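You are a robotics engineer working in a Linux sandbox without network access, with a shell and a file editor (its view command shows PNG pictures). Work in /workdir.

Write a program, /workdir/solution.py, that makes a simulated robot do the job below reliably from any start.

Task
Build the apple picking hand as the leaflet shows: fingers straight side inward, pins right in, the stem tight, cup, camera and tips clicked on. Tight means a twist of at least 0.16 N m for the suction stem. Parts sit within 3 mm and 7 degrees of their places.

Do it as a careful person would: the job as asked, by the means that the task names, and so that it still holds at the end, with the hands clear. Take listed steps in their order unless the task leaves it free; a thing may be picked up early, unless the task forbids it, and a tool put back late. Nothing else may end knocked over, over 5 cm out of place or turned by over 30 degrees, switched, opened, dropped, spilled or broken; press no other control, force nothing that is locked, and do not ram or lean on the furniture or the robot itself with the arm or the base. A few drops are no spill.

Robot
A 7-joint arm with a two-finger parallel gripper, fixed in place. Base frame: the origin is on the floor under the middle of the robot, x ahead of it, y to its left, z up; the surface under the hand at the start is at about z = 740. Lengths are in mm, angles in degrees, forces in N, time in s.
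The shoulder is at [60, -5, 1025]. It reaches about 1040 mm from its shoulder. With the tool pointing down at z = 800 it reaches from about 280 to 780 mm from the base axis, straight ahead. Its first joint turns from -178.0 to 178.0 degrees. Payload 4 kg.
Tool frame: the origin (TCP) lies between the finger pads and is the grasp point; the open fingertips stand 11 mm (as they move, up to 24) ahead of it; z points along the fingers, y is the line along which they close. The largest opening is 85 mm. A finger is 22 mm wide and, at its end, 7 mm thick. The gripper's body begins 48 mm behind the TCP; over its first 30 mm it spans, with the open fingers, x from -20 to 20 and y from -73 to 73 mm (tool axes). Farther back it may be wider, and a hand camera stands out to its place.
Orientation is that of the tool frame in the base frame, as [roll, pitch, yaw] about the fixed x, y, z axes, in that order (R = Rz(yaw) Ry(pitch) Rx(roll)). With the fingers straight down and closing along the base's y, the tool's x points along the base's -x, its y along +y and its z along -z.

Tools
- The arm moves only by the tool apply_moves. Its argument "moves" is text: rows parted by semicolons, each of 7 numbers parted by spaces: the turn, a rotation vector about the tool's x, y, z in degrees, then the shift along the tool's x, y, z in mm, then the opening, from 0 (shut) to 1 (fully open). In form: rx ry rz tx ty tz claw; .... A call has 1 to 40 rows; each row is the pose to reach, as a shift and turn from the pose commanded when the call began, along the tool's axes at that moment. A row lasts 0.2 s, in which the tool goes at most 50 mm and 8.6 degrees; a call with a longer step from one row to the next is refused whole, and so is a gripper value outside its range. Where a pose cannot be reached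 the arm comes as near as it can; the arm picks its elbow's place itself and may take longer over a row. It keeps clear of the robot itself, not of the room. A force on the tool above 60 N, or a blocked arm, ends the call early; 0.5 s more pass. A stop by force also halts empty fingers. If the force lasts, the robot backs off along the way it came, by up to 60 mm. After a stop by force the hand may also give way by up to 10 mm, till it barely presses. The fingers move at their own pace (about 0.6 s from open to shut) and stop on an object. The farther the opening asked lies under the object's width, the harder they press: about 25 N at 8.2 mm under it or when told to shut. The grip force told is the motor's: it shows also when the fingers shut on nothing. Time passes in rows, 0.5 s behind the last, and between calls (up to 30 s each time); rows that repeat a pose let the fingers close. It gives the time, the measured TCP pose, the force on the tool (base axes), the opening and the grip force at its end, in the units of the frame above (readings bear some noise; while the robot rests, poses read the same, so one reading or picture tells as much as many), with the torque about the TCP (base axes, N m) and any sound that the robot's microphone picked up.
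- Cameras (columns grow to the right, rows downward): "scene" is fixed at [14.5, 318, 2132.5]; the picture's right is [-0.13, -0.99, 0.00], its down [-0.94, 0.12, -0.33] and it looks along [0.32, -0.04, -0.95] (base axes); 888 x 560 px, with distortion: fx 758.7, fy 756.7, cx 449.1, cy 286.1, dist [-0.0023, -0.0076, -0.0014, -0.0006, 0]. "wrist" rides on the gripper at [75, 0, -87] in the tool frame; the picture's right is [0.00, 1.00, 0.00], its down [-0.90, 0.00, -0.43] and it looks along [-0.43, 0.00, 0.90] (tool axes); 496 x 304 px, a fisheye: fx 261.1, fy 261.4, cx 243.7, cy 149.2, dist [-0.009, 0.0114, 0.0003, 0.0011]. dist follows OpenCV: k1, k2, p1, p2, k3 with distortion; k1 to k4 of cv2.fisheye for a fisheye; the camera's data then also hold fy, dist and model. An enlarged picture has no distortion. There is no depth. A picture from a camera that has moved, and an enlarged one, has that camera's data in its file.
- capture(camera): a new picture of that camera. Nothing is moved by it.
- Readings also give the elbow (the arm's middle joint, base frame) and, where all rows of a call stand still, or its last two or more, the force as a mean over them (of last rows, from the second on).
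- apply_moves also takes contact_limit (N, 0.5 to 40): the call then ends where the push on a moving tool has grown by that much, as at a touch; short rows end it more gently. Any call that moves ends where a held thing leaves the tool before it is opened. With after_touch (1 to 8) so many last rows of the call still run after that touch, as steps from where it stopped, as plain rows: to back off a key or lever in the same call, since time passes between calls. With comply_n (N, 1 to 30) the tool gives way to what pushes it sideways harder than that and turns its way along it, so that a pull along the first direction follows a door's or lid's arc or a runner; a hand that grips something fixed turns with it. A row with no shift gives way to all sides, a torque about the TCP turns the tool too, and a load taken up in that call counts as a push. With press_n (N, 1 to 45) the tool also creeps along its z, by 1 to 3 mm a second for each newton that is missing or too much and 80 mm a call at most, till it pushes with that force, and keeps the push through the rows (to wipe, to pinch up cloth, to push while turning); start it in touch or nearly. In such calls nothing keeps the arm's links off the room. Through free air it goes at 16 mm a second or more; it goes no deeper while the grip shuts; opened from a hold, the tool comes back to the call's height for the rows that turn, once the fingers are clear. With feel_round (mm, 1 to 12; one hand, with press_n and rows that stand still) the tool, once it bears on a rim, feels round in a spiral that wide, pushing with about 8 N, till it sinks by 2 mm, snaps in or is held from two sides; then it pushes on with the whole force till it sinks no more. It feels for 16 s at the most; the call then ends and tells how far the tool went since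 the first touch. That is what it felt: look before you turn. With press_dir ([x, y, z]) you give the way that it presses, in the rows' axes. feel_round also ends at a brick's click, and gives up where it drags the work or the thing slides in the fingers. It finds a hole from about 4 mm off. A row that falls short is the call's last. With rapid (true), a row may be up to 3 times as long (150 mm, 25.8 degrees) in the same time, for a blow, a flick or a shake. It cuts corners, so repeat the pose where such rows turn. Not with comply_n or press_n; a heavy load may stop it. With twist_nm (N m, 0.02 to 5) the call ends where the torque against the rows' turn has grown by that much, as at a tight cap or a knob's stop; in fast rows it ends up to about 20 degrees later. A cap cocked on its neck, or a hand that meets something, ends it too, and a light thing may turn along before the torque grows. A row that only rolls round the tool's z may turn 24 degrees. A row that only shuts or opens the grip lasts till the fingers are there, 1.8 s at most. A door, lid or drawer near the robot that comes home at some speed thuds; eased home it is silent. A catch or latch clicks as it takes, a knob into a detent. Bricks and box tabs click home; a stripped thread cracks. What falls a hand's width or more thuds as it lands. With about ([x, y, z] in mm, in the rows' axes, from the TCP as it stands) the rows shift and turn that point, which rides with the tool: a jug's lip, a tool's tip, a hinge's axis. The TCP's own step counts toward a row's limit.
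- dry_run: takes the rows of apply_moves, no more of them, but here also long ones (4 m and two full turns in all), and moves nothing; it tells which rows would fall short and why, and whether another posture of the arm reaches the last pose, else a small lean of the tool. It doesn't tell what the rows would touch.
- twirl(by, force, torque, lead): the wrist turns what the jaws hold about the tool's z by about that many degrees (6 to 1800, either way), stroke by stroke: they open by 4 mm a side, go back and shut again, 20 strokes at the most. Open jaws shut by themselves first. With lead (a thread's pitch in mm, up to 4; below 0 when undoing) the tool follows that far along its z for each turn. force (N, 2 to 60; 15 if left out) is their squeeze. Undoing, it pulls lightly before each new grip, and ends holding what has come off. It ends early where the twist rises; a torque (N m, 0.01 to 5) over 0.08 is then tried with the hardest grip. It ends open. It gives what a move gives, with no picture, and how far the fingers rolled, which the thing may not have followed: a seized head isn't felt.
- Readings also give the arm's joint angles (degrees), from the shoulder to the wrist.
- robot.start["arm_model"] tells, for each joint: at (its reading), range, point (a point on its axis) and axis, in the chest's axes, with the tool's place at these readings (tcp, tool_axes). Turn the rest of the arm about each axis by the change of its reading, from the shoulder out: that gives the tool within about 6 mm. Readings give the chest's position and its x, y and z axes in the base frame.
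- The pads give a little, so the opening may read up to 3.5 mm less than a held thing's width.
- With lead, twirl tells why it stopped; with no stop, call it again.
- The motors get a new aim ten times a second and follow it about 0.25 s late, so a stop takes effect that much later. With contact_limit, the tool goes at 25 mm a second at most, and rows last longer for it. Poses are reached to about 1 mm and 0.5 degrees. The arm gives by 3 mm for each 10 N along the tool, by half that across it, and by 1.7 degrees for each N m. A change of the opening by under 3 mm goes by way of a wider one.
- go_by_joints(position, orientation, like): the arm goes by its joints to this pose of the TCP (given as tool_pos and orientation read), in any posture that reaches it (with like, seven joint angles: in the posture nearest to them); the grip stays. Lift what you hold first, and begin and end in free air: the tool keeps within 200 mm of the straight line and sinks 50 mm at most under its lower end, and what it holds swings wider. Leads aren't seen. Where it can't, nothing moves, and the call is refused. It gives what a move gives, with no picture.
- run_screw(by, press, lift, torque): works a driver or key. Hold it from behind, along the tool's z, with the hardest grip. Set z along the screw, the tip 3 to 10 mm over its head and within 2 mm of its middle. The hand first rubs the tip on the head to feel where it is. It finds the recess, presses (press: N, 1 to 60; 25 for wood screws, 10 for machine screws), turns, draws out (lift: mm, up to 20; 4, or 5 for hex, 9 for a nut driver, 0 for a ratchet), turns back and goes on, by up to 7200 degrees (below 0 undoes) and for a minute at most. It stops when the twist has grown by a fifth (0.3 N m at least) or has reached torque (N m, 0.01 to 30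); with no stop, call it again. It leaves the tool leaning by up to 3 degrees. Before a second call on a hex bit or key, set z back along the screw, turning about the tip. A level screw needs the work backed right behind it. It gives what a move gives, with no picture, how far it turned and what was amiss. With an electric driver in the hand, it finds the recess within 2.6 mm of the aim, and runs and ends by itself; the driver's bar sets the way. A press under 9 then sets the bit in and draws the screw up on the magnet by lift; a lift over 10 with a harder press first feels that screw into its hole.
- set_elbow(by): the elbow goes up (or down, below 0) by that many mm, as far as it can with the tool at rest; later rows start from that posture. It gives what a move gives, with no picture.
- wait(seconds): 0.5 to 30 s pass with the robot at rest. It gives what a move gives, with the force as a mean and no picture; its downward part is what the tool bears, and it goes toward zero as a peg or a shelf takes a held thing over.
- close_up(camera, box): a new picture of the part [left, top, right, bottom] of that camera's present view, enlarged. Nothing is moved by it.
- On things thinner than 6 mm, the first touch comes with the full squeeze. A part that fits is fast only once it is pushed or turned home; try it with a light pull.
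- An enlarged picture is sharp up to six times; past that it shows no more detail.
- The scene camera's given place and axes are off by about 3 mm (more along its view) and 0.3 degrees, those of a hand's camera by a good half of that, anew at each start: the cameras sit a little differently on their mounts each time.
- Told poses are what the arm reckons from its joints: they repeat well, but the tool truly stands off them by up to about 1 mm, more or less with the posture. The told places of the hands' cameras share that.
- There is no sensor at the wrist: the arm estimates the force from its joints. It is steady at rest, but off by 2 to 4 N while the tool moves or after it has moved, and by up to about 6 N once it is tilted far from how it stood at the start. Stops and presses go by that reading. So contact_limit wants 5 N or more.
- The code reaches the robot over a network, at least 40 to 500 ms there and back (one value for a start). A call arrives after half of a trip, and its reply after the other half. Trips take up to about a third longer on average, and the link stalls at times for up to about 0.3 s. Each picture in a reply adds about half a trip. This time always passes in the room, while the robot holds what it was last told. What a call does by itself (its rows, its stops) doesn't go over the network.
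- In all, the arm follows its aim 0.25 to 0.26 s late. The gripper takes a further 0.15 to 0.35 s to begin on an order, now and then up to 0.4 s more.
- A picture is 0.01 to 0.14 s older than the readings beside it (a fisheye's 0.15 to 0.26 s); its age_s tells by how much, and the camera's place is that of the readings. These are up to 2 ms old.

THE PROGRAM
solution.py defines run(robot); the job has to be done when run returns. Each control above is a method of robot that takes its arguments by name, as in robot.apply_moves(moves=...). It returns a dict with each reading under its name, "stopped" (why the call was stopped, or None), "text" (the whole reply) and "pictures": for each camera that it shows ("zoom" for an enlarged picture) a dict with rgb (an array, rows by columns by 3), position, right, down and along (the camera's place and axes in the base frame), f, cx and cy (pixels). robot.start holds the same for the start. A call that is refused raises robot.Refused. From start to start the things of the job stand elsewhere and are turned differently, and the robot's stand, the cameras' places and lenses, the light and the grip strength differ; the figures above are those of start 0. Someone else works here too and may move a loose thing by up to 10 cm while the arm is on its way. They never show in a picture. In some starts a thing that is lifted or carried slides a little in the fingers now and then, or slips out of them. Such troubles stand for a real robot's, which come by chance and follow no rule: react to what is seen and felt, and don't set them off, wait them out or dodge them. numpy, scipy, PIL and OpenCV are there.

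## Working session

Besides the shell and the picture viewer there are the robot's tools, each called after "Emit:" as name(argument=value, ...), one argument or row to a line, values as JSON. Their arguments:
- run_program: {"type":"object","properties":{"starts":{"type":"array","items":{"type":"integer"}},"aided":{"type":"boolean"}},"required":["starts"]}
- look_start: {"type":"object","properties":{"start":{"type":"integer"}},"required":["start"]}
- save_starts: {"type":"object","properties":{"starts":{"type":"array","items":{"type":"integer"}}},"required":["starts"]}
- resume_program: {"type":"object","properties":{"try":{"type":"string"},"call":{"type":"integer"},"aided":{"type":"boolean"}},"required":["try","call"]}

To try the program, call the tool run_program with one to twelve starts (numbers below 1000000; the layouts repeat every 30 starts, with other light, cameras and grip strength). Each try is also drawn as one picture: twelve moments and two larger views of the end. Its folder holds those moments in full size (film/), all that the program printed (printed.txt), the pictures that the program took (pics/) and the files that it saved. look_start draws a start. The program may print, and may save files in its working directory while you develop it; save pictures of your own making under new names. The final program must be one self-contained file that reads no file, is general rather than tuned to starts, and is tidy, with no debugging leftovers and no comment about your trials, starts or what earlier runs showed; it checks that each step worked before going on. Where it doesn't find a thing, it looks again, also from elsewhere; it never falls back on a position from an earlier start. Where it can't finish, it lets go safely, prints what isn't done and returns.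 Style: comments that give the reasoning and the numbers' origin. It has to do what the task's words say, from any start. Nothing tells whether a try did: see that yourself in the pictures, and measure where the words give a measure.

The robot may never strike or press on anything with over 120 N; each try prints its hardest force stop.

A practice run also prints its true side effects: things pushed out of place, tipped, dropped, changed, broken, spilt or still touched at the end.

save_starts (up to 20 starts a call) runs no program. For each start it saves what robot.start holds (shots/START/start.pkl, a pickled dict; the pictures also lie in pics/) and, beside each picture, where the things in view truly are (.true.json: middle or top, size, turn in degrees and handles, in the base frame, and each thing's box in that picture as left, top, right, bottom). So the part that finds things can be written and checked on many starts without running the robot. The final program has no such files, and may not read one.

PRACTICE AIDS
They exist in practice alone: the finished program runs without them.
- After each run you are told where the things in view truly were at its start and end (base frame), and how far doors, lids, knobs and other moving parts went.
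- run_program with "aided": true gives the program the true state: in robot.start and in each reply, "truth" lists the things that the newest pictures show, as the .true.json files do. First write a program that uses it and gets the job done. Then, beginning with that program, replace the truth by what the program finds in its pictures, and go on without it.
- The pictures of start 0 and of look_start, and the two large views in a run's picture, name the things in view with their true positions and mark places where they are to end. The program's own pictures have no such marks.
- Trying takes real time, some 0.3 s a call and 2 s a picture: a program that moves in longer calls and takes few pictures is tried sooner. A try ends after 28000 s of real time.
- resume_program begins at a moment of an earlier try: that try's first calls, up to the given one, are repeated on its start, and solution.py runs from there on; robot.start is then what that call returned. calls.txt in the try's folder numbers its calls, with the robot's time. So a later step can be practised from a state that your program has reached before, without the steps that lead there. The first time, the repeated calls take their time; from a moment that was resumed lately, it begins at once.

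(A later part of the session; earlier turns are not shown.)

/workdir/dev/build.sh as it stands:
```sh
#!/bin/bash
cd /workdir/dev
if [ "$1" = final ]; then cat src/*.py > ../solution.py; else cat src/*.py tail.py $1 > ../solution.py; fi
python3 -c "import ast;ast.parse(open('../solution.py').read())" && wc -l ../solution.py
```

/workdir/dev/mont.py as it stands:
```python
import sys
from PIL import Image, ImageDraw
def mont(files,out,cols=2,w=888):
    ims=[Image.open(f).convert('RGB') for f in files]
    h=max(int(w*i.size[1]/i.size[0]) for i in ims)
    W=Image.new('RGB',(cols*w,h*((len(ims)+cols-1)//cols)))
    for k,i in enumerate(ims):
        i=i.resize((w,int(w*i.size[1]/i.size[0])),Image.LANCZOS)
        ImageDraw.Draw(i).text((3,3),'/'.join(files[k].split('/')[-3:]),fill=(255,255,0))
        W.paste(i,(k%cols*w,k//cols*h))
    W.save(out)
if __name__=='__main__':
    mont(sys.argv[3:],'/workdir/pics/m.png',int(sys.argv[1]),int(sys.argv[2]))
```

Emit:
run_program(
  starts=[20,21,22,23,24,25,26,27,28,29],
)

```text
start 20: the program ran to its end; ended at 626 s after 302 calls; force stops 0; side effects: none; picture: runs/028_start20/film.png
truly, at the start (base frame, mm): picker finger middle [626.0, 341.0, 805.0], turned -90.0 degrees; locking pin middle [634.0, -44.0, 774.0], turned -75.0 degrees; picker finger middle [626.0, 291.0, 805.0], turned -90.0 degrees; locking pin middle [646.0, -93.0, 774.0], turned -75.0 degrees; picker finger middle [626.0, 241.0, 805.0], turned -90.0 degrees; locking pin middle [659.0, -141.0, 774.0], turned -75.0 degrees; air filter middle [677.0, 128.0, 753.0], turned -78.0 degrees; finger tip middle [483.0, 135.0, 752.0], turned -7.0 degrees; finger tip middle [513.0, 216.0, 752.0], turned 52.0 degrees; finger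 tip middle [448.0, 278.0, 752.0], turned -63.0 degrees; suction stem middle [441.0, 76.0, 758.0], turned 172.0 degrees; suction cup middle [539.0, -137.0, 759.0], turned 47.0 degrees; camera module middle [738.0, 12.0, 757.0], turned -162.0 degrees; camera holder middle [600.0, -220.0, 752.0], turned -90.0 degrees
truly, at the end (base frame, mm): picker finger middle [626.0, 156.0, 845.0], turned 60.0 degrees; locking pin middle [547.0, 110.0, 802.0], turned -90.0 degrees; picker finger middle [547.0, 110.0, 845.0], turned 180.0 degrees; locking pin middle [627.0, 64.0, 802.0], turned 30.0 degrees; picker finger middle [626.0, 65.0, 845.0], turned -60.0 degrees; locking pin middle [627.0, 156.0, 802.0], turned 151.0 degrees; finger tip middle [554.0, 110.0, 899.0], turned -7.0 degrees; finger tip middle [623.0, 71.0, 899.0], turned 51.0 degrees; finger tip middle [623.0, 150.0, 899.0], turned -64.0 degrees; suction stem middle [600.0, 110.0, 835.0], turned 178.0 degrees; suction cup middle [600.0, 110.0, 861.0], turned 77.0 degrees; camera module middle [645.0, 111.0, 811.0], turned -90.0 degrees; pin holder middle [643.0, -94.0, 762.0], turned -75.0 degrees; leaflet middle [891.0, 154.0, 873.0], turned -88.0 degrees; finger holder middle [626.0, 298.0, 754.0], turned -90.0 degrees; camera holder middle [600.0, -220.0, 752.0], turned -90.0 degrees
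The hand is built.

start 21: the program ran to its end; ended at 655 s after 300 calls; force stops 0; side effects: none; picture: runs/028_start21/film.png
truly, at the start (base frame, mm): picker finger middle [638.0, 482.0, 805.0], turned -94.0 degrees; locking pin middle [585.0, 131.0, 774.0], turned -60.0 degrees; picker finger middle [634.0, 432.0, 805.0], turned -94.0 degrees; locking pin middle [610.0, 88.0, 774.0], turned -60.0 degrees; picker finger middle [631.0, 382.0, 805.0], turned -94.0 degrees; locking pin middle [635.0, 44.0, 774.0], turned -60.0 degrees; air filter middle [373.0, -92.0, 753.0], turned -26.0 degrees; finger tip middle [534.0, 435.0, 752.0], turned 46.0 degrees; finger tip middle [462.0, 471.0, 752.0], turned -141.0 degrees; finger tip middle [407.0, 454.0, 752.0], turned -122.0 degrees; suction stem middle [425.0, 99.0, 758.0], turned -37.0 degrees; suction cup middle [451.0, -22.0, 759.0], turned 90.0 degrees; camera module middle [572.0, -85.0, 757.0], turned -94.0 degrees; pin holder middle [605.0, 85.0, 762.0], turned -60.0 degrees; camera holder middle [533.0, -88.0, 752.0], turned -106.0 degrees
truly, at the end (base frame, mm): picker finger middle [576.0, 306.0, 845.0], turned 60.0 degrees; picker finger middle [497.0, 260.0, 845.0], turned -180.0 degrees; locking pin middle [497.0, 260.0, 802.0], turned -90.0 degrees; picker finger middle [576.0, 215.0, 845.0], turned -60.0 degrees; locking pin middle [576.0, 306.0, 802.0], turned 150.0 degrees; finger tip middle [573.0, 300.0, 899.0], turned 47.0 degrees; finger tip middle [573.0, 220.0, 899.0], turned -139.0 degrees; finger tip middle [504.0, 260.0, 899.0], turned -121.0 degrees; suction stem middle [550.0, 260.0, 835.0], turned -35.0 degrees; suction cup middle [550.0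, 260.0, 861.0], turned 90.0 degrees; camera module middle [595.0, 261.0, 811.0], turned -90.0 degrees; leaflet middle [812.0, 319.0, 873.0], turned -81.0 degrees; finger holder middle [635.0, 439.0, 754.0], turned -94.0 degrees; pin holder middle [605.0, 85.0, 762.0], turned -60.0 degrees
The hand is built.

start 22: the program ran to its end; ended at 1121 s after 504 calls; force stops 0; side effects: picker pin holder tipped; picture: runs/028_start22/film.png
truly, at the start (base frame, mm): picker finger middle [537.0, 457.0, 805.0], turned -67.0 degrees; locking pin middle [613.0, 2.0, 774.0], turned -77.0 degrees; picker finger middle [556.0, 411.0, 805.0], turned -67.0 degrees; locking pin middle [624.0, -47.0, 774.0], turned -77.0 degrees; picker finger middle [575.0, 365.0, 805.0], turned -67.0 degrees; locking pin middle [635.0, -96.0, 774.0], turned -77.0 degrees; air filter middle [471.0, 40.0, 753.0], turned -58.0 degrees; finger tip middle [642.0, 212.0, 752.0], turned 156.0 degrees; finger tip middle [478.0, 212.0, 752.0], turned -119.0 degrees; finger tip middle [374.0, 367.0, 752.0], turned -84.0 degrees; suction stem middle [476.0, 120.0, 758.0], turned 103.0 degrees; suction cup middle [464.0, -21.0, 759.0], turned -13.0 degrees; camera module middle [518.0, -125.0, 757.0], turned -170.0 degrees; pin holder middle [619.0, -48.0, 762.0], turned -77.0 degrees
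truly, at the end (base frame, mm): picker finger middle [576.0, 205.0, 845.0], turned 60.0 degrees; locking pin middle [577.0, 114.0, 802.0], turned 30.0 degrees; picker finger middle [498.0, 160.0, 845.0], turned 180.0 degrees; locking pin middle [497.0, 160.0, 802.0], turned -90.0 degrees; picker finger middle [576.0, 114.0, 845.0], turned -60.0 degrees; locking pin middle [577.0, 206.0, 802.0], turned -29.0 degrees; finger tip middle [573.0, 120.0, 899.0], turned 165.0 degrees; finger tip middle [504.0, 160.0, 899.0], turned -120.0 degrees; finger tip middle [573.0, 200.0, 899.0], turned -115.0 degrees; suction stem middle [550.0, 160.0, 835.0], turned 101.0 degrees; suction cup middle [550.0, 160.0, 861.0], turned 2.0 degrees; camera module middle [595.0, 160.0, 811.0], turned -90.0 degrees; pin holder middle [628.0, 277.0, 755.0], turned 68.0 degrees; leaflet middle [796.0, 219.0, 873.0], turned -87.0 degrees; finger holder middle [554.0, 417.0, 754.0], turned -67.0 degrees; camera holder middle [550.0, -170.0, 752.0], turned -90.0 degrees
Trying again, since the jaws did not close on the pin.
Trying again, since the arm stopped in row 7: the held thing left the tool.
Trying again, since the pin slipped out of the fingers.
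Trying again, since the arm stopped in row 20: the held thing left the tool.
Trying again, since the pin slipped out of the fingers.
Trying again, since the finger tip is no longer where it was.
Trying again, since the finger tip is no longer where it was.
Trying again, since the arm stopped in row 4: the force on the tool changed by as much as was asked.
Trying again, since the arm stopped in row 5: the force on the tool changed by as much as was asked.
Trying again, since the arm stopped in row 11: the force on the tool changed by as much as was asked.
Trying again, since the arm stopped in row 10: the force on the tool changed by as much as was asked.
The hand is built.

start 23: the program ran to its end; ended at 1200 s after 400 calls; force stops 0; side effects: none; picture: runs/028_start23/film.png
truly, at the start (base frame, mm): picker finger middle [805.0, -206.0, 805.0], turned -127.0 degrees; locking pin middle [608.0, -449.0, 774.0], turned -156.0 degrees; picker finger middle [775.0, -246.0, 805.0], turned -127.0 degrees; locking pin middle [562.0, -469.0, 774.0], turned -156.0 degrees; picker finger middle [745.0, -286.0, 805.0], turned -127.0 degrees; locking pin middle [517.0, -489.0, 774.0], turned -156.0 degrees; air filter middle [621.0, -192.0, 753.0], turned -140.0 degrees; finger tip middle [512.0, -196.0, 752.0], turned -120.0 degrees; finger tip middle [664.0, -262.0, 752.0], turned -129.0 degrees; finger tip middle [583.0, -109.0, 752.0], turned -73.0 degrees; suction stem middle [476.0, -347.0, 758.0], turned 97.0 degrees; suction cup middle [459.0, -589.0, 759.0], turned 134.0 degrees; camera module middle [284.0, -532.0, 757.0], turned -22.0 degrees
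truly, at the end (base frame, mm): picker finger middle [536.0, -310.0, 845.0], turned 135.0 degrees; locking pin middle [608.0, -449.0, 774.0], turned -156.0 degrees; picker finger middle [559.0, -398.0, 845.0], turned -104.0 degrees; locking pin middle [562.0, -469.0, 774.0], turned -156.0 degrees; picker finger middle [778.0, -309.0, 778.0], turned -123.0 degrees; locking pin middle [517.0, -489.0, 774.0], turned -156.0 degrees; finger tip middle [512.0, -196.0, 752.0], turned -120.0 degrees; finger tip middle [664.0, -262.0, 752.0], turned -129.0 degrees; finger tip middle [583.0, -109.0, 752.0], turned -73.0 degrees; suction stem middle [573.0, -347.0, 835.0], turned 102.0 degrees; suction cup middle [573.0, -347.0, 861.0], turned 135.0 degrees; camera module middle [605.0, -378.0, 811.0], turned 45.0 degrees
Trying again, since the finger slipped out of the fingers.
Gave up, since no finger was found. Not done: finger, pin, finger tip.

start 24: the program ran to its end; ended at 647 s after 308 calls; force stops 0; side effects: none; picture: runs/028_start24/film.png
truly, at the start (base frame, mm): picker finger middle [602.0, 413.0, 805.0], turned -75.0 degrees; locking pin middle [648.0, 94.0, 774.0], turned -102.0 degrees; picker finger middle [615.0, 365.0, 805.0], turned -75.0 degrees; locking pin middle [638.0, 45.0, 774.0], turned -102.0 degrees; picker finger middle [628.0, 317.0, 805.0], turned -75.0 degrees; locking pin middle [628.0, -4.0, 774.0], turned -102.0 degrees; air filter middle [420.0, 226.0, 753.0], turned 171.0 degrees; finger tip middle [525.0, 347.0, 752.0], turned -137.0 degrees; finger tip middle [500.0, 429.0, 752.0], turned -19.0 degrees; finger tip middle [560.0, 535.0, 752.0], turned 9.0 degrees; suction stem middle [393.0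, 140.0, 758.0], turned 35.0 degrees; suction cup middle [465.0, 80.0, 759.0], turned 8.0 degrees; camera module middle [736.0, -53.0, 757.0], turned -179.0 degrees; pin holder middle [633.0, 46.0, 762.0], turned -102.0 degrees; camera holder middle [600.0, -120.0, 752.0], turned -90.0 degrees; finger holder middle [613.0, 371.0, 754.0], turned -75.0 degrees
truly, at the end (base frame, mm): picker finger middle [626.0, 256.0, 845.0], turned 60.0 degrees; locking pin middle [627.0, 257.0, 802.0], turned 149.0 degrees; picker finger middle [547.0, 210.0, 845.0], turned -180.0 degrees; locking pin middle [627.0, 164.0, 802.0], turned 30.0 degrees; picker finger middle [626.0, 165.0, 845.0], turned -60.0 degrees; locking pin middle [547.0, 210.0, 802.0], turned -90.0 degrees; finger tip middle [623.0, 171.0, 899.0], turned -136.0 degrees; finger tip middle [623.0, 250.0, 899.0], turned -19.0 degrees; finger tip middle [554.0, 210.0, 899.0], turned 9.0 degrees; suction stem middle [600.0, 210.0, 835.0], turned 39.0 degrees; suction cup middle [600.0, 210.0, 861.0], turned 7.0 degrees; camera module middle [645.0, 211.0, 811.0], turned -90.0 degrees; pin holder middle [633.0, 46.0, 762.0], turned -102.0 degrees; finger holder middle [613.0, 371.0, 754.0], turned -75.0 degrees; leaflet middle [831.0, 284.0, 873.0], turned -79.0 degrees; camera holder middle [600.0, -120.0, 752.0], turned -90.0 degrees
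Trying again, since the suction cup is no longer where it was.
The hand is built.

start 25: the program ran to its end; ended at 727 s after 298 calls; force stops 0; side effects: none; picture: runs/028_start25/film.png
truly, at the start (base frame, mm): picker finger middle [641.0, 399.0, 805.0], turned -84.0 degrees; locking pin middle [616.0, 16.0, 774.0], turned -86.0 degrees; picker finger middle [647.0, 349.0, 805.0], turned -84.0 degrees; locking pin middle [620.0, -34.0, 774.0], turned -86.0 degrees; picker finger middle [652.0, 300.0, 805.0], turned -84.0 degrees; locking pin middle [623.0, -84.0, 774.0], turned -86.0 degrees; air filter middle [451.0, 161.0, 753.0], turned 90.0 degrees; finger tip middle [673.0, 208.0, 752.0], turned 62.0 degrees; finger tip middle [504.0, 304.0, 752.0], turned 169.0 degrees; finger tip middle [536.0, 363.0, 752.0], turned 13.0 degrees; suction stem middle [460.0, 118.0, 758.0], turned -173.0 degrees; suction cup middle [474.0, -27.0, 759.0], turned 13.0 degrees; camera module middle [532.0, -235.0, 757.0], turned -5.0 degrees
truly, at the end (base frame, mm): picker finger middle [626.0, 155.0, 845.0], turned 60.0 degrees; locking pin middle [547.0, 110.0, 802.0], turned -90.0 degrees; picker finger middle [547.0, 110.0, 845.0], turned 180.0 degrees; locking pin middle [627.0, 64.0, 802.0], turned 30.0 degrees; picker finger middle [626.0, 64.0, 845.0], turned -60.0 degrees; locking pin middle [626.0, 156.0, 802.0], turned 151.0 degrees; finger tip middle [623.0, 70.0, 899.0], turned 62.0 degrees; finger tip middle [623.0, 150.0, 899.0], turned 168.0 degrees; finger tip middle [554.0, 110.0, 899.0], turned 13.0 degrees; suction stem middle [600.0, 110.0, 835.0], turned -170.0 degrees; suction cup middle [600.0, 110.0,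 861.0], turned 13.0 degrees; camera module middle [645.0, 110.0, 811.0], turned 90.0 degrees; pin holder middle [615.0, -34.0, 762.0], turned -86.0 degrees; leaflet middle [840.0, 165.0, 873.0], turned -84.0 degrees; finger holder middle [646.0, 356.0, 754.0], turned -84.0 degrees; camera holder middle [600.0, -220.0, 752.0], turned -90.0 degrees
The hand is built.

start 26: the program ran to its end; ended at 687 s after 308 calls; force stops 0; side effects: none; picture: runs/028_start26/film.png
truly, at the start (base frame, mm): picker finger middle [644.0, 398.0, 805.0], turned -99.0 degrees; locking pin middle [599.0, 79.0, 774.0], turned -61.0 degrees; picker finger middle [635.0, 349.0, 805.0], turned -99.0 degrees; locking pin middle [623.0, 35.0, 774.0], turned -61.0 degrees; picker finger middle [627.0, 299.0, 805.0], turned -99.0 degrees; locking pin middle [648.0, -9.0, 774.0], turned -61.0 degrees; air filter middle [725.0, 299.0, 753.0], turned -156.0 degrees; finger tip middle [544.0, 303.0, 752.0], turned -96.0 degrees; finger tip middle [544.0, 369.0, 752.0], turned 67.0 degrees; finger tip middle [532.0, 542.0, 752.0], turned -103.0 degrees; suction stem middle [499.0, 193.0, 758.0], turned -28.0 degrees; suction cup middle [475.0, -47.0, 759.0], turned -16.0 degrees; camera module middle [657.0, -132.0, 757.0], turned 169.0 degrees; pin holder middle [619.0, 32.0, 762.0], turned -61.0 degrees; camera holder middle [600.0, -120.0, 752.0], turned -90.0 degrees
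truly, at the end (base frame, mm): picker finger middle [626.0, 256.0, 845.0], turned 61.0 degrees; locking pin middle [547.0, 210.0, 802.0], turned -90.0 degrees; picker finger middle [548.0, 210.0, 845.0], turned -180.0 degrees; locking pin middle [627.0, 164.0, 802.0], turned 30.0 degrees; picker finger middle [626.0, 165.0, 845.0], turned -60.0 degrees; locking pin middle [626.0, 257.0, 802.0], turned 151.0 degrees; finger tip middle [623.0, 250.0, 899.0], turned -94.0 degrees; finger tip middle [554.0, 210.0, 899.0], turned 66.0 degrees; finger tip middle [623.0, 170.0, 899.0], turned -121.0 degrees; suction stem middle [600.0, 210.0, 835.0], turned -21.0 degrees; suction cup middle [600.0, 210.0, 861.0], turned -16.0 degrees; camera module middle [645.0, 211.0, 811.0], turned -90.0 degrees; pin holder middle [618.0, 32.0, 762.0], turned -60.0 degrees; leaflet middle [848.0, 240.0, 873.0], turned -89.0 degrees; finger holder middle [636.0, 355.0, 754.0], turned -99.0 degrees; camera holder middle [600.0, -120.0, 752.0], turned -90.0 degrees
Trying again, since the finger tip is no longer where it was.
The hand is built.

start 27: the program ran to its end; ended at 775 s after 305 calls; force stops 0; side effects: none; picture: runs/028_start27/film.png
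truly, at the start (base frame, mm): picker finger middle [622.0, 432.0, 805.0], turned -92.0 degrees; locking pin middle [602.0, 67.0, 774.0], turned -87.0 degrees; picker finger middle [620.0, 382.0, 805.0], turned -92.0 degrees; locking pin middle [605.0, 17.0, 774.0], turned -87.0 degrees; picker finger middle [618.0, 332.0, 805.0], turned -92.0 degrees; locking pin middle [608.0, -33.0, 774.0], turned -87.0 degrees; air filter middle [709.0, -172.0, 753.0], turned 139.0 degrees; finger tip middle [605.0, 261.0, 752.0], turned 79.0 degrees; finger tip middle [355.0, 340.0, 752.0], turned 61.0 degrees; finger tip middle [382.0, 454.0, 752.0], turned 95.0 degrees; suction stem middle [348.0, 112.0, 758.0], turned -56.0 degrees; suction cup middle [404.0, -75.0, 759.0], turned -92.0 degrees; camera module middle [414.0, 133.0, 757.0], turned 125.0 degrees; pin holder middle [600.0, 17.0, 762.0], turned -87.0 degrees; leaflet middle [784.0, 87.0, 873.0], turned -86.0 degrees; finger holder middle [620.0, 388.0, 754.0], turned -92.0 degrees
truly, at the end (base frame, mm): picker finger middle [576.0, 206.0, 845.0], turned 60.0 degrees; locking pin middle [577.0, 114.0, 802.0], turned 28.0 degrees; picker finger middle [498.0, 161.0, 845.0], turned -180.0 degrees; locking pin middle [497.0, 160.0, 802.0], turned -90.0 degrees; picker finger middle [576.0, 115.0, 845.0], turned -60.0 degrees; locking pin middle [576.0, 207.0, 802.0], turned 149.0 degrees; finger tip middle [573.0, 120.0, 899.0], turned 78.0 degrees; finger tip middle [504.0, 161.0, 899.0], turned 61.0 degrees; finger tip middle [573.0, 200.0, 899.0], turned 95.0 degrees; suction stem middle [550.0, 160.0, 835.0], turned -52.0 degrees; suction cup middle [550.0, 160.0, 861.0], turned -48.0 degrees; camera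 module middle [595.0, 161.0, 811.0], turned 90.0 degrees; leaflet middle [784.0, 87.0, 873.0], turned -86.0 degrees; pin holder middle [600.0, 17.0, 762.0], turned -87.0 degrees; finger holder middle [620.0, 388.0, 754.0], turned -92.0 degrees; camera holder middle [550.0, -170.0, 752.0], turned -90.0 degrees
The hand is built.

start 28: the program ran to its end; ended at 815 s after 259 calls; force stops 0; side effects: none; picture: runs/028_start28/film.png
truly, at the start (base frame, mm): picker finger middle [656.0, 571.0, 805.0], turned -94.0 degrees; locking pin middle [739.0, 187.0, 774.0], turned -97.0 degrees; picker finger middle [653.0, 521.0, 805.0], turned -94.0 degrees; locking pin middle [733.0, 138.0, 774.0], turned -97.0 degrees; picker finger middle [650.0, 471.0, 805.0], turned -94.0 degrees; locking pin middle [727.0, 88.0, 774.0], turned -97.0 degrees; air filter middle [631.0, 404.0, 753.0], turned 84.0 degrees; finger tip middle [587.0, 181.0, 752.0], turned 130.0 degrees; finger tip middle [532.0, 272.0, 752.0], turned -53.0 degrees; finger tip middle [487.0, 462.0, 752.0], turned 169.0 degrees; suction stem middle [629.0, 64.0, 758.0], turned 13.0 degrees; suction cup middle [436.0, 72.0, 759.0], turned 107.0 degrees; camera module middle [700.0, -76.0, 757.0], turned 4.0 degrees; camera holder middle [650.0, -70.0, 752.0], turned -90.0 degrees
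truly, at the end (base frame, mm): picker finger middle [597.0, 260.0, 845.0], turned 180.0 degrees; locking pin middle [739.0, 188.0, 774.0], turned -97.0 degrees; picker finger middle [677.0, 215.0, 845.0], turned -60.0 degrees; locking pin middle [676.0, 214.0, 802.0], turned 28.0 degrees; picker finger middle [676.0, 305.0, 845.0], turned 60.0 degrees; locking pin middle [597.0, 260.0, 802.0], turned -90.0 degrees; finger tip middle [587.0, 181.0, 752.0], turned 130.0 degrees; finger tip middle [532.0, 272.0, 752.0], turned -53.0 degrees; finger tip middle [487.0, 462.0, 752.0], turned 169.0 degrees; suction stem middle [650.0, 260.0, 835.0], turned 39.0 degrees; suction cup middle [650.0, 260.0, 861.0], turned 108.0 degrees; camera module middle [695.0, 261.0, 812.0], turned -90.0 degrees; leaflet middle [913.0, 213.0, 873.0], turned -83.0 degrees; pin holder middle [728.0, 139.0, 762.0], turned -97.0 degrees; camera holder middle [650.0, -70.0, 752.0], turned -90.0 degrees; finger holder middle [654.0, 528.0, 754.0], turned -94.0 degrees
Trying again, since the hand has no room to take the pin.
Trying again, since the hand has no room to take the pin.
Trying again, since the hand has no room to take the pin.
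Trying again, since the hand has no room to take the pin.
Trying again, since the hand has no room to take the pin.
Trying again, since the hand has no room to take the pin.
Trying again, since the hand has no room to take the pin.
Trying again, since the hand has no room to take the pin.
Gave up, since the hand has no room to take the pin. Not done: pin, finger tip.

start 29: the program ran to its end; ended at 836 s after 384 calls; force stops 0; side effects: none; picture: runs/028_start29/film.png
truly, at the start (base frame, mm): picker finger middle [636.0, 324.0, 805.0], turned -68.0 degrees; locking pin middle [656.0, -29.0, 774.0], turned -82.0 degrees; picker finger middle [654.0, 277.0, 805.0], turned -68.0 degrees; locking pin middle [663.0, -79.0, 774.0], turned -82.0 degrees; picker finger middle [673.0, 231.0, 805.0], turned -68.0 degrees; locking pin middle [670.0, -128.0, 774.0], turned -82.0 degrees; air filter middle [380.0, 279.0, 753.0], turned -111.0 degrees; finger tip middle [458.0, 108.0, 752.0], turned -42.0 degrees; finger tip middle [424.0, 231.0, 752.0], turned -77.0 degrees; finger tip middle [581.0, 410.0, 752.0], turned -61.0 degrees; suction stem middle [477.0, 53.0, 758.0], turned 57.0 degrees; suction cup middle [417.0, -22.0, 759.0], turned -29.0 degrees; camera module middle [678.0, 76.0, 757.0], turned 131.0 degrees; pin holder middle [658.0, -80.0, 762.0], turned -82.0 degrees
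truly, at the end (base frame, mm): picker finger middle [626.0, 156.0, 845.0], turned 60.0 degrees; locking pin middle [547.0, 110.0, 802.0], turned -90.0 degrees; picker finger middle [547.0, 110.0, 845.0], turned 180.0 degrees; picker finger middle [626.0, 65.0, 845.0], turned -60.0 degrees; locking pin middle [626.0, 157.0, 802.0], turned 150.0 degrees; finger tip middle [623.0, 71.0, 899.0], turned -42.0 degrees; finger tip middle [554.0, 110.0, 899.0], turned -78.0 degrees; finger tip middle [623.0, 150.0, 899.0], turned -77.0 degrees; suction stem middle [600.0, 110.0, 835.0], turned 62.0 degrees; suction cup middle [600.0, 110.0, 861.0], turned -30.0 degrees; camera module middle [645.0, 111.0, 811.0], turned 90.0 degrees; finger holder middle [652.0, 283.0, 754.0], turned -68.0 degrees; leaflet middle [885.0, 100.0, 873.0], turned -82.0 degrees; pin holder middle [658.0, -79.0, 762.0], turned -82.0 degrees
Trying again, since the air filter slipped out of the fingers.
Trying again, since the air filter slipped out of the fingers.
The hand is built.
```

```bash
cd /workdir/runs; ls 028_start22 028_start22/film; ls 028_start22/pics | grep -c zoom; ls 028_start22/pics | tr '\n' ' ' | cut -c1-1500; sed -n 1,3p 028_start22/calls.txt | cut -c1-200; sed -n 200,206p 028_start22/calls.txt | cut -c1-200
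```

```text
028_start22:
calls.txt
film
film.png
pics
printed.txt
solution.py

028_start22/film:
00_0s.png
01_27s.png
02_63s.png
03_85s.png
04_171s.png
05_266s.png
06_373s.png
07_464s.png
08_577s.png
09_717s.png
10_981s.png
11_1121s.png
240
000_scene.json 000_scene.png 000_wrist.json 000_wrist.png 004_zoom.json 004_zoom.png 008_zoom.json 008_zoom.png 009_zoom.json 009_zoom.png 010_zoom.json 010_zoom.png 013_zoom.json 013_zoom.png 014_zoom.json 014_zoom.png 017_zoom.json 017_zoom.png 018_zoom.json 018_zoom.png 020_zoom.json 020_zoom.png 024_zoom.json 024_zoom.png 032_zoom.json 032_zoom.png 042_zoom.json 042_zoom.png 046_zoom.json 046_zoom.png 050_zoom.json 050_zoom.png 058_zoom.json 058_zoom.png 068_zoom.json 068_zoom.png 083_zoom.json 083_zoom.png 086_zoom.json 086_zoom.png 090_zoom.json 090_zoom.png 097_zoom.json 097_zoom.png 105_zoom.json 105_zoom.png 108_zoom.json 108_zoom.png 110_zoom.json 110_zoom.png 113_zoom.json 113_zoom.png 121_zoom.json 121_zoom.png 130_zoom.json 130_zoom.png 133_zoom.json 133_zoom.png 137_zoom.json 137_zoom.png 143_zoom.json 143_zoom.png 152_zoom.json 152_zoom.png 155_zoom.json 155_zoom.png 159_zoom.json 159_zoom.png 167_zoom.json 167_zoom.png 175_zoom.json 175_zoom.png 179_zoom.json 179_zoom.png 182_zoom.json 182_zoom.png 190_zoom.json 190_zoom.png 198_zoom.json 198_zoom.png 202_zoom.json 202_zoom.png 205_zoom.json 205_zoom.png 211_zoom.json 211_zoom.png 216_zoom.json 216_zoom.png 224_zoom.json 224_zoom.png 227_zoom.json 227_zoom.png 231_zoom.json 231_zoom.png 237_zoom.json 237_zoom.png 240_zoom.json 240_zoom.png 249_zoom.json 249_zoom.png 252_zoom.json 252_zoom.png 255_zoom.json 255_zoom.png 263_zoom.json 263_zoom.png 269_zoom.json 269_zoom.png 271_zoom.json 271_zoom.png 276_zoom.js
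1 1.3 s apply_moves
2 5.5 s go_by_joints
3 5.7 s close_up
200 496.4 s apply_moves
201 499.8 s apply_moves
202 503.1 s apply_moves
203 505.4 s apply_moves
204 505.6 s close_up
205 509.1 s apply_moves
206 513.8 s apply_moves
```

View /workdir/runs/028_start23/film.png

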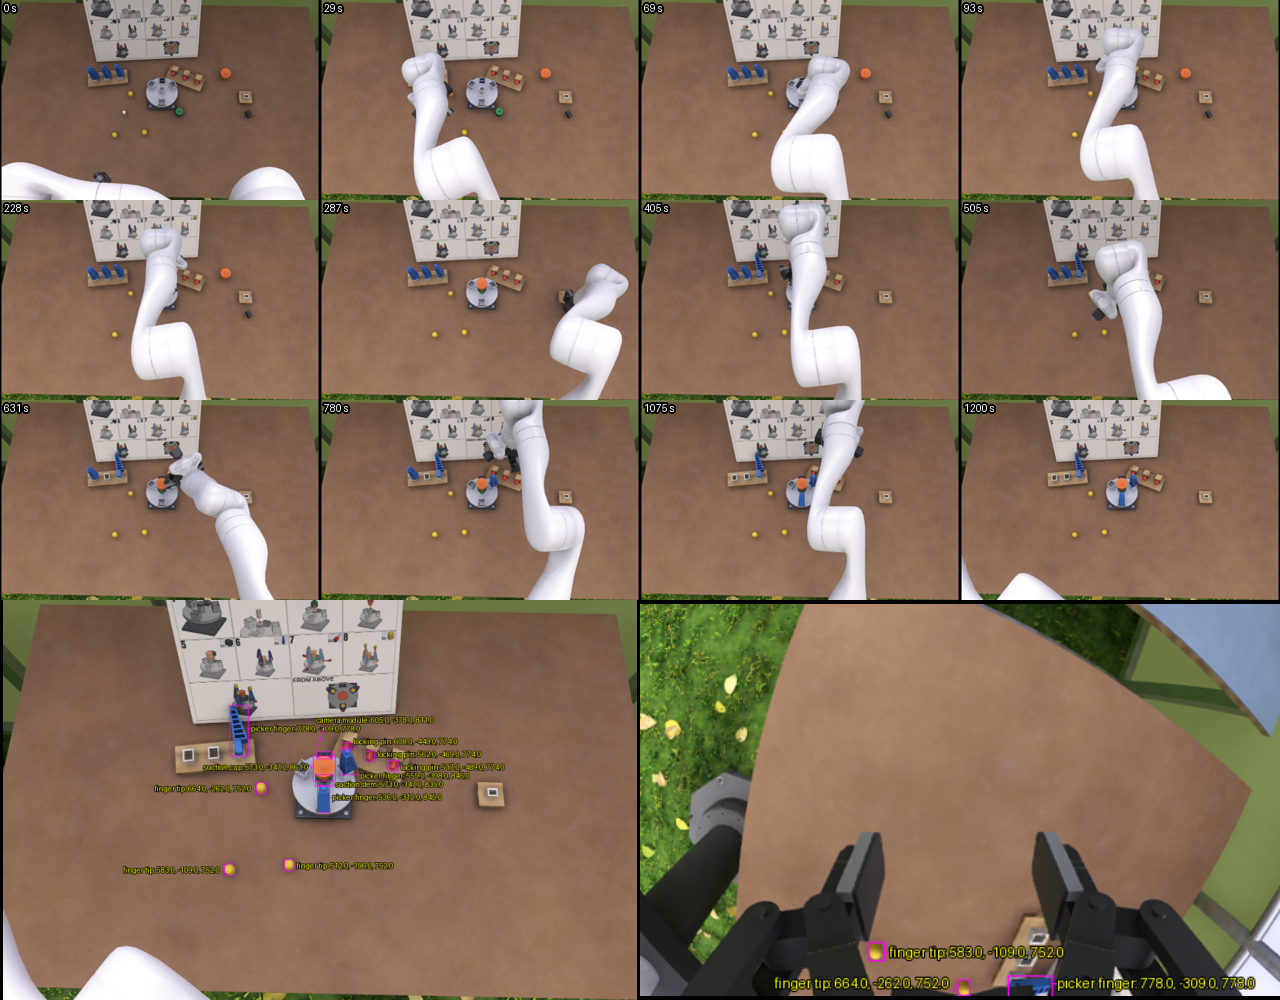

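```bash
cd /workdir/dev; cp ../solution.py final_028.py; ./build.sh
```

```text
2277 ../solution.py
```

Emit:
run_program(
  starts=[22,23,28],
)

```text
start 22: the program ran to its end; ended at 704 s after 307 calls; force stops 0; side effects: none; picture: runs/029_start22/film.png
truly, at the start (base frame, mm): picker finger middle [537.0, 457.0, 805.0], turned -67.0 degrees; locking pin middle [613.0, 2.0, 774.0], turned -77.0 degrees; picker finger middle [556.0, 411.0, 805.0], turned -67.0 degrees; locking pin middle [624.0, -47.0, 774.0], turned -77.0 degrees; picker finger middle [575.0, 365.0, 805.0], turned -67.0 degrees; locking pin middle [635.0, -96.0, 774.0], turned -77.0 degrees; air filter middle [471.0, 40.0, 753.0], turned -58.0 degrees; finger tip middle [642.0, 212.0, 752.0], turned 156.0 degrees; finger tip middle [478.0, 212.0, 752.0], turned -119.0 degrees; finger tip middle [374.0, 367.0, 752.0], turned -84.0 degrees; suction stem middle [476.0, 120.0, 758.0], turned 103.0 degrees; suction cup middle [464.0, -21.0, 759.0], turned -13.0 degrees; camera module middle [518.0, -125.0, 757.0], turned -170.0 degrees; pin holder middle [619.0, -48.0, 762.0], turned -77.0 degrees
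truly, at the end (base frame, mm): picker finger middle [576.0, 205.0, 845.0], turned 60.0 degrees; locking pin middle [497.0, 160.0, 802.0], turned -90.0 degrees; picker finger middle [498.0, 160.0, 845.0], turned -180.0 degrees; locking pin middle [577.0, 114.0, 802.0], turned 30.0 degrees; picker finger middle [576.0, 114.0, 845.0], turned -60.0 degrees; locking pin middle [576.0, 206.0, 802.0], turned 151.0 degrees; finger tip middle [573.0, 120.0, 899.0], turned 156.0 degrees; finger tip middle [504.0, 160.0, 899.0], turned -149.0 degrees; finger tip middle [573.0, 200.0, 899.0], turned -115.0 degrees; suction stem middle [550.0, 160.0, 835.0], turned 115.0 degrees; suction cup middle [550.0, 160.0, 861.0], turned 2.0 degrees; camera module middle [595.0, 160.0, 811.0], turned -90.0 degrees; leaflet middle [794.0, 219.0, 873.0], turned -87.0 degrees; pin holder middle [619.0, -47.0, 762.0], turned -77.0 degrees; camera holder middle [550.0, -170.0, 752.0], turned -90.0 degrees; finger holder middle [554.0, 417.0, 754.0], turned -67.0 degrees
[305] The hand is built.
[307] calls 307 sim 704.3 real 608

start 23: the program ran to its end; ended at 798 s after 228 calls; force stops 0; side effects: none; picture: runs/029_start23/film.png
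truly, at the start (base frame, mm): picker finger middle [805.0, -206.0, 805.0], turned -127.0 degrees; locking pin middle [608.0, -449.0, 774.0], turned -156.0 degrees; picker finger middle [775.0, -246.0, 805.0], turned -127.0 degrees; locking pin middle [562.0, -469.0, 774.0], turned -156.0 degrees; picker finger middle [745.0, -286.0, 805.0], turned -127.0 degrees; locking pin middle [517.0, -489.0, 774.0], turned -156.0 degrees; air filter middle [621.0, -192.0, 753.0], turned -140.0 degrees; finger tip middle [512.0, -196.0, 752.0], turned -120.0 degrees; finger tip middle [664.0, -262.0, 752.0], turned -129.0 degrees; finger tip middle [583.0, -109.0, 752.0], turned -73.0 degrees; suction stem middle [476.0, -347.0, 758.0], turned 97.0 degrees; suction cup middle [459.0, -589.0, 759.0], turned 134.0 degrees; camera module middle [284.0, -532.0, 757.0], turned -22.0 degrees
truly, at the end (base frame, mm): picker finger middle [536.0, -309.0, 845.0], turned 135.0 degrees; locking pin middle [608.0, -449.0, 774.0], turned -156.0 degrees; picker finger middle [623.0, -333.0, 845.0], turned 15.0 degrees; locking pin middle [562.0, -469.0, 774.0], turned -156.0 degrees; picker finger middle [559.0, -398.0, 845.0], turned -105.0 degrees; locking pin middle [535.0, -309.0, 802.0], turned -135.0 degrees; finger tip middle [512.0, -196.0, 752.0], turned -120.0 degrees; finger tip middle [664.0, -262.0, 752.0], turned -129.0 degrees; finger tip middle [583.0, -109.0, 752.0], turned -73.0 degrees; suction stem middle [573.0, -347.0, 835.0], turned 99.0 degrees; suction cup middle [573.0, -347.0, 861.0], turned 134.0 degrees; camera module middle [605.0, -378.0, 811.0], turned 45.0 degrees; pin holder middle [560.0, -464.0, 762.0], turned -156.0 degrees; leaflet middle [805.0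, -478.0, 873.0], turned -131.0 degrees; camera holder middle [339.0, -580.0, 752.0], turned -135.0 degrees; finger holder middle [779.0, -241.0, 754.0], turned -128.0 degrees
[211] Trying again, since the hand has no room to take the pin.
[213] Trying again, since the hand has no room to take the pin.
[215] Trying again, since the hand has no room to take the pin.
[217] Trying again, since the hand has no room to take the pin.
[219] Trying again, since the hand has no room to take the pin.
[221] Trying again, since the hand has no room to take the pin.
[223] Trying again, since the hand has no room to take the pin.
[225] Trying again, since the hand has no room to take the pin.
[227] Gave up, since the hand has no room to take the pin. Not done: pin, finger tip.
[228] calls 228 sim 797.5 real 787

start 28: the program ran to its end; ended at 848 s after 270 calls; force stops 0; side effects: none; picture: runs/029_start28/film.png
truly, at the start (base frame, mm): picker finger middle [656.0, 571.0, 805.0], turned -94.0 degrees; locking pin middle [739.0, 187.0, 774.0], turned -97.0 degrees; picker finger middle [653.0, 521.0, 805.0], turned -94.0 degrees; locking pin middle [733.0, 138.0, 774.0], turned -97.0 degrees; picker finger middle [650.0, 471.0, 805.0], turned -94.0 degrees; locking pin middle [727.0, 88.0, 774.0], turned -97.0 degrees; air filter middle [631.0, 404.0, 753.0], turned 84.0 degrees; finger tip middle [587.0, 181.0, 752.0], turned 130.0 degrees; finger tip middle [532.0, 272.0, 752.0], turned -53.0 degrees; finger tip middle [487.0, 462.0, 752.0], turned 169.0 degrees; suction stem middle [629.0, 64.0, 758.0], turned 13.0 degrees; suction cup middle [436.0, 72.0, 759.0], turned 107.0 degrees; camera module middle [700.0, -76.0, 757.0], turned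 4.0 degrees; camera holder middle [650.0, -70.0, 752.0], turned -90.0 degrees
truly, at the end (base frame, mm): picker finger middle [598.0, 260.0, 845.0], turned 180.0 degrees; locking pin middle [739.0, 187.0, 774.0], turned -97.0 degrees; picker finger middle [676.0, 215.0, 845.0], turned -60.0 degrees; locking pin middle [677.0, 214.0, 802.0], turned 27.0 degrees; picker finger middle [676.0, 305.0, 845.0], turned 60.0 degrees; locking pin middle [597.0, 260.0, 802.0], turned -90.0 degrees; finger tip middle [587.0, 181.0, 752.0], turned 130.0 degrees; finger tip middle [532.0, 272.0, 752.0], turned -53.0 degrees; finger tip middle [487.0, 462.0, 752.0], turned 169.0 degrees; suction stem middle [650.0, 260.0, 835.0], turned 27.0 degrees; suction cup middle [650.0, 260.0, 861.0], turned 107.0 degrees; camera module middle [695.0, 261.0, 812.0], turned 90.0 degrees; leaflet middle [913.0, 213.0, 873.0], turned -83.0 degrees; pin holder middle [728.0, 138.0, 762.0], turned -97.0 degrees; camera holder middle [650.0, -70.0, 752.0], turned -90.0 degrees; finger holder middle [654.0, 528.0, 754.0], turned -94.0 degrees
[88] Trying again, since the arm stopped in row 11: the held thing left the tool.
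[89] Trying again, since the camera slipped out of the fingers.
[253] Trying again, since the hand has no room to take the pin.
[255] Trying again, since the hand has no room to take the pin.
[257] Trying again, since the hand has no room to take the pin.
[259] Trying again, since the hand has no room to take the pin.
[261] Trying again, since the hand has no room to take the pin.
[263] Trying again, since the hand has no room to take the pin.
[265] Trying again, since the hand has no room to take the pin.
[267] Trying again, since the hand has no room to take the pin.
[269] Gave up, since the hand has no room to take the pin. Not done: pin, finger tip.
[270] calls 270 sim 848.2 real 818
```

```bash
cd /workdir/dev; ls ../runs/029_start23/v2*.jpg ../runs/029_start28/v2[45]*.jpg | tr '\n' ' '; python3 mont.py 2 600 ../runs/029_start23/v211_look.jpg ../runs/029_start28/v253_look.jpg
```

```text
../runs/029_start23/v200_held.jpg ../runs/029_start23/v208_insp.jpg ../runs/029_start23/v211_look.jpg ../runs/029_start23/v213_look.jpg ../runs/029_start23/v215_look.jpg ../runs/029_start23/v217_look.jpg ../runs/029_start23/v219_look.jpg ../runs/029_start23/v221_look.jpg ../runs/029_start23/v223_look.jpg ../runs/029_start23/v225_look.jpg ../runs/029_start23/v227_look.jpg ../runs/029_start28/v242_held.jpg ../runs/029_start28/v250_insp.jpg ../runs/029_start28/v253_look.jpg ../runs/029_start28/v255_look.jpg ../runs/029_start28/v257_look.jpg ../runs/029_start28/v259_look.jpg 
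```

View /workdir/pics/m.png

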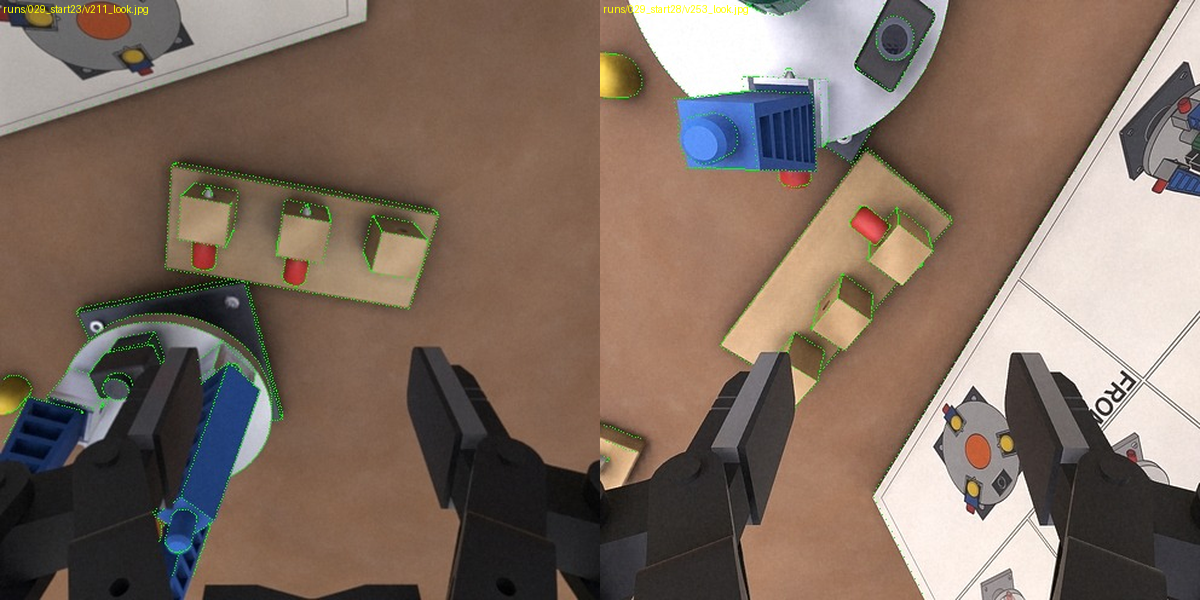

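```bash
cd /workdir/dev; ls ../runs/028_start22/pics/*zoom.png | sed 's/.*\///; s/_zoom.png//' | awk '$1>175 && $1<345' | tr '\n' ' '; R=../runs/028_start22/pics; python3 mont.py 4 330 $(for n in 224 227 231 237 240 249 252 255 263 269 271 276; do echo $R/${n}_zoom.png; done)
```

```text
179 182 190 198 202 205 211 216 224 227 231 237 240 249 252 255 263 269 271 276 278 282 293 295 298 308 310 313 321 330 333 335 337 343 
```

View /workdir/pics/m.png

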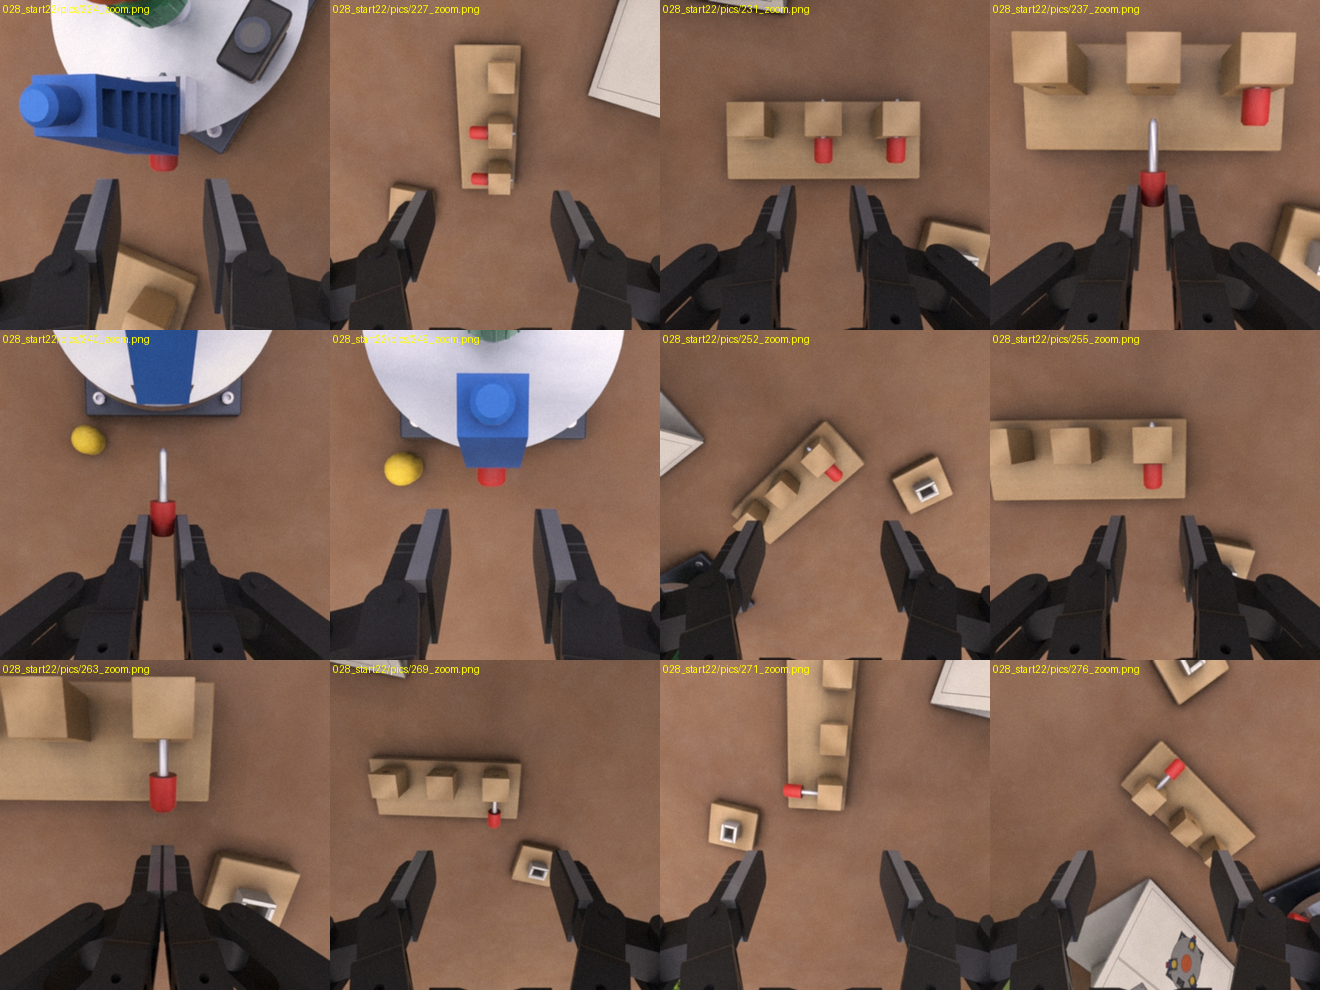

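```bash
cd /workdir/dev; R=../runs/028_start22/pics; python3 mont.py 4 300 $(for n in 278 282 293 295 298 308 310 313; do echo $R/${n}_zoom.png; done); sed -n 255,264p ../runs/028_start22/calls.txt | tr '\n' ';'; grep -h "left the tool" ../runs/02[5679]_*/log.txt | tr -s ' ' | sed 's/ q \[[^]]*\]//' | cut -c1-170
```

```text
255 621.8 s apply_moves;256 622.0 s close_up;257 626.0 s apply_moves;258 626.2 s close_up;259 628.6 s apply_moves;260 631.1 s apply_moves;261 631.4 s close_up;262 633.4 s apply_moves;263 636.3 s apply_moves;264 637.8 s apply_moves; 88 apply {'moves': 20} t 258.7 [589.9, -55.7, 915.1] F [1.6, 2.3, -0.5] w 0.0/28 thud stopped in row 13: the held thing left the tool; the commanded pose is now the meas
SAY Trying again, since the arm stopped in row 13: the held thing left the tool.
 103 apply {'moves': 20} t 315.4 [384.3, -43.2, 901.7] F [-0.4, -1.5, -2.0] w 0.0/28 stopped in row 8: the held thing left the tool; the commanded pose is now the measure
SAY Trying again, since the arm stopped in row 8: the held thing left the tool.
 222 apply {'moves': 2} t 519.8 [551.0, 113.2, 787.7] F [-0.7, 0.3, 0.2] w 12.8/2 stopped in row 2: the held thing left the tool; the commanded pose is now the measured o
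 223 apply {'moves': 10} t 521.9 [537.6, 114.2, 789.5] F [0.0, 0.6, 0.6] w 12.8/3 stopped in row 8: the held thing left the tool; the commanded pose is now the measured o
SAY Trying again, since the arm stopped in row 8: the held thing left the tool.
 225 apply {'moves': 9} t 525.5 [554.6, 107.7, 871.0] F [1.2, -2.1, 1.5] w 25.2/0 stopped in row 5: the held thing left the tool; the commanded pose is now the measured o
SAY Trying again, since the arm stopped in row 5: the held thing left the tool.
 224 apply {'moves': 10} t 548.2 [674.9, 37.3, 788.6] F [0.8, 0.9, -0.4] w 12.8/4 stopped in row 2: the held thing left the tool; the commanded pose is now the measured o
 265 apply {'moves': 2} t 620.5 [550.8, -455.3, 787.4] F [-1.2, 0.1, -0.1] w 12.8/3 stopped in row 2: the held thing left the tool; the commanded pose is now the measured
 220 apply {'moves': 2} t 524.9 [674.5, 36.1, 787.8] F [0.0, 2.6, 0.0] w 12.8/3 stopped in row 2: the held thing left the tool; the commanded pose is now the measured one
 193 apply {'moves': 2} t 450.9 [669.8, -153.7, 786.8] F [1.3, 1.6, -1.9] w 12.9/4 stopped in row 2: the held thing left the tool; the commanded pose is now the measured 
 88 apply {'moves': 20} t 292.4 [716.9, 33.1, 918.3] F [0.8, -0.5, 0.4] w 0.0/22 thud stopped in row 11: the held thing left the tool; the commanded pose is now the measu
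SAY Trying again, since the arm stopped in row 11: the held thing left the tool.
```

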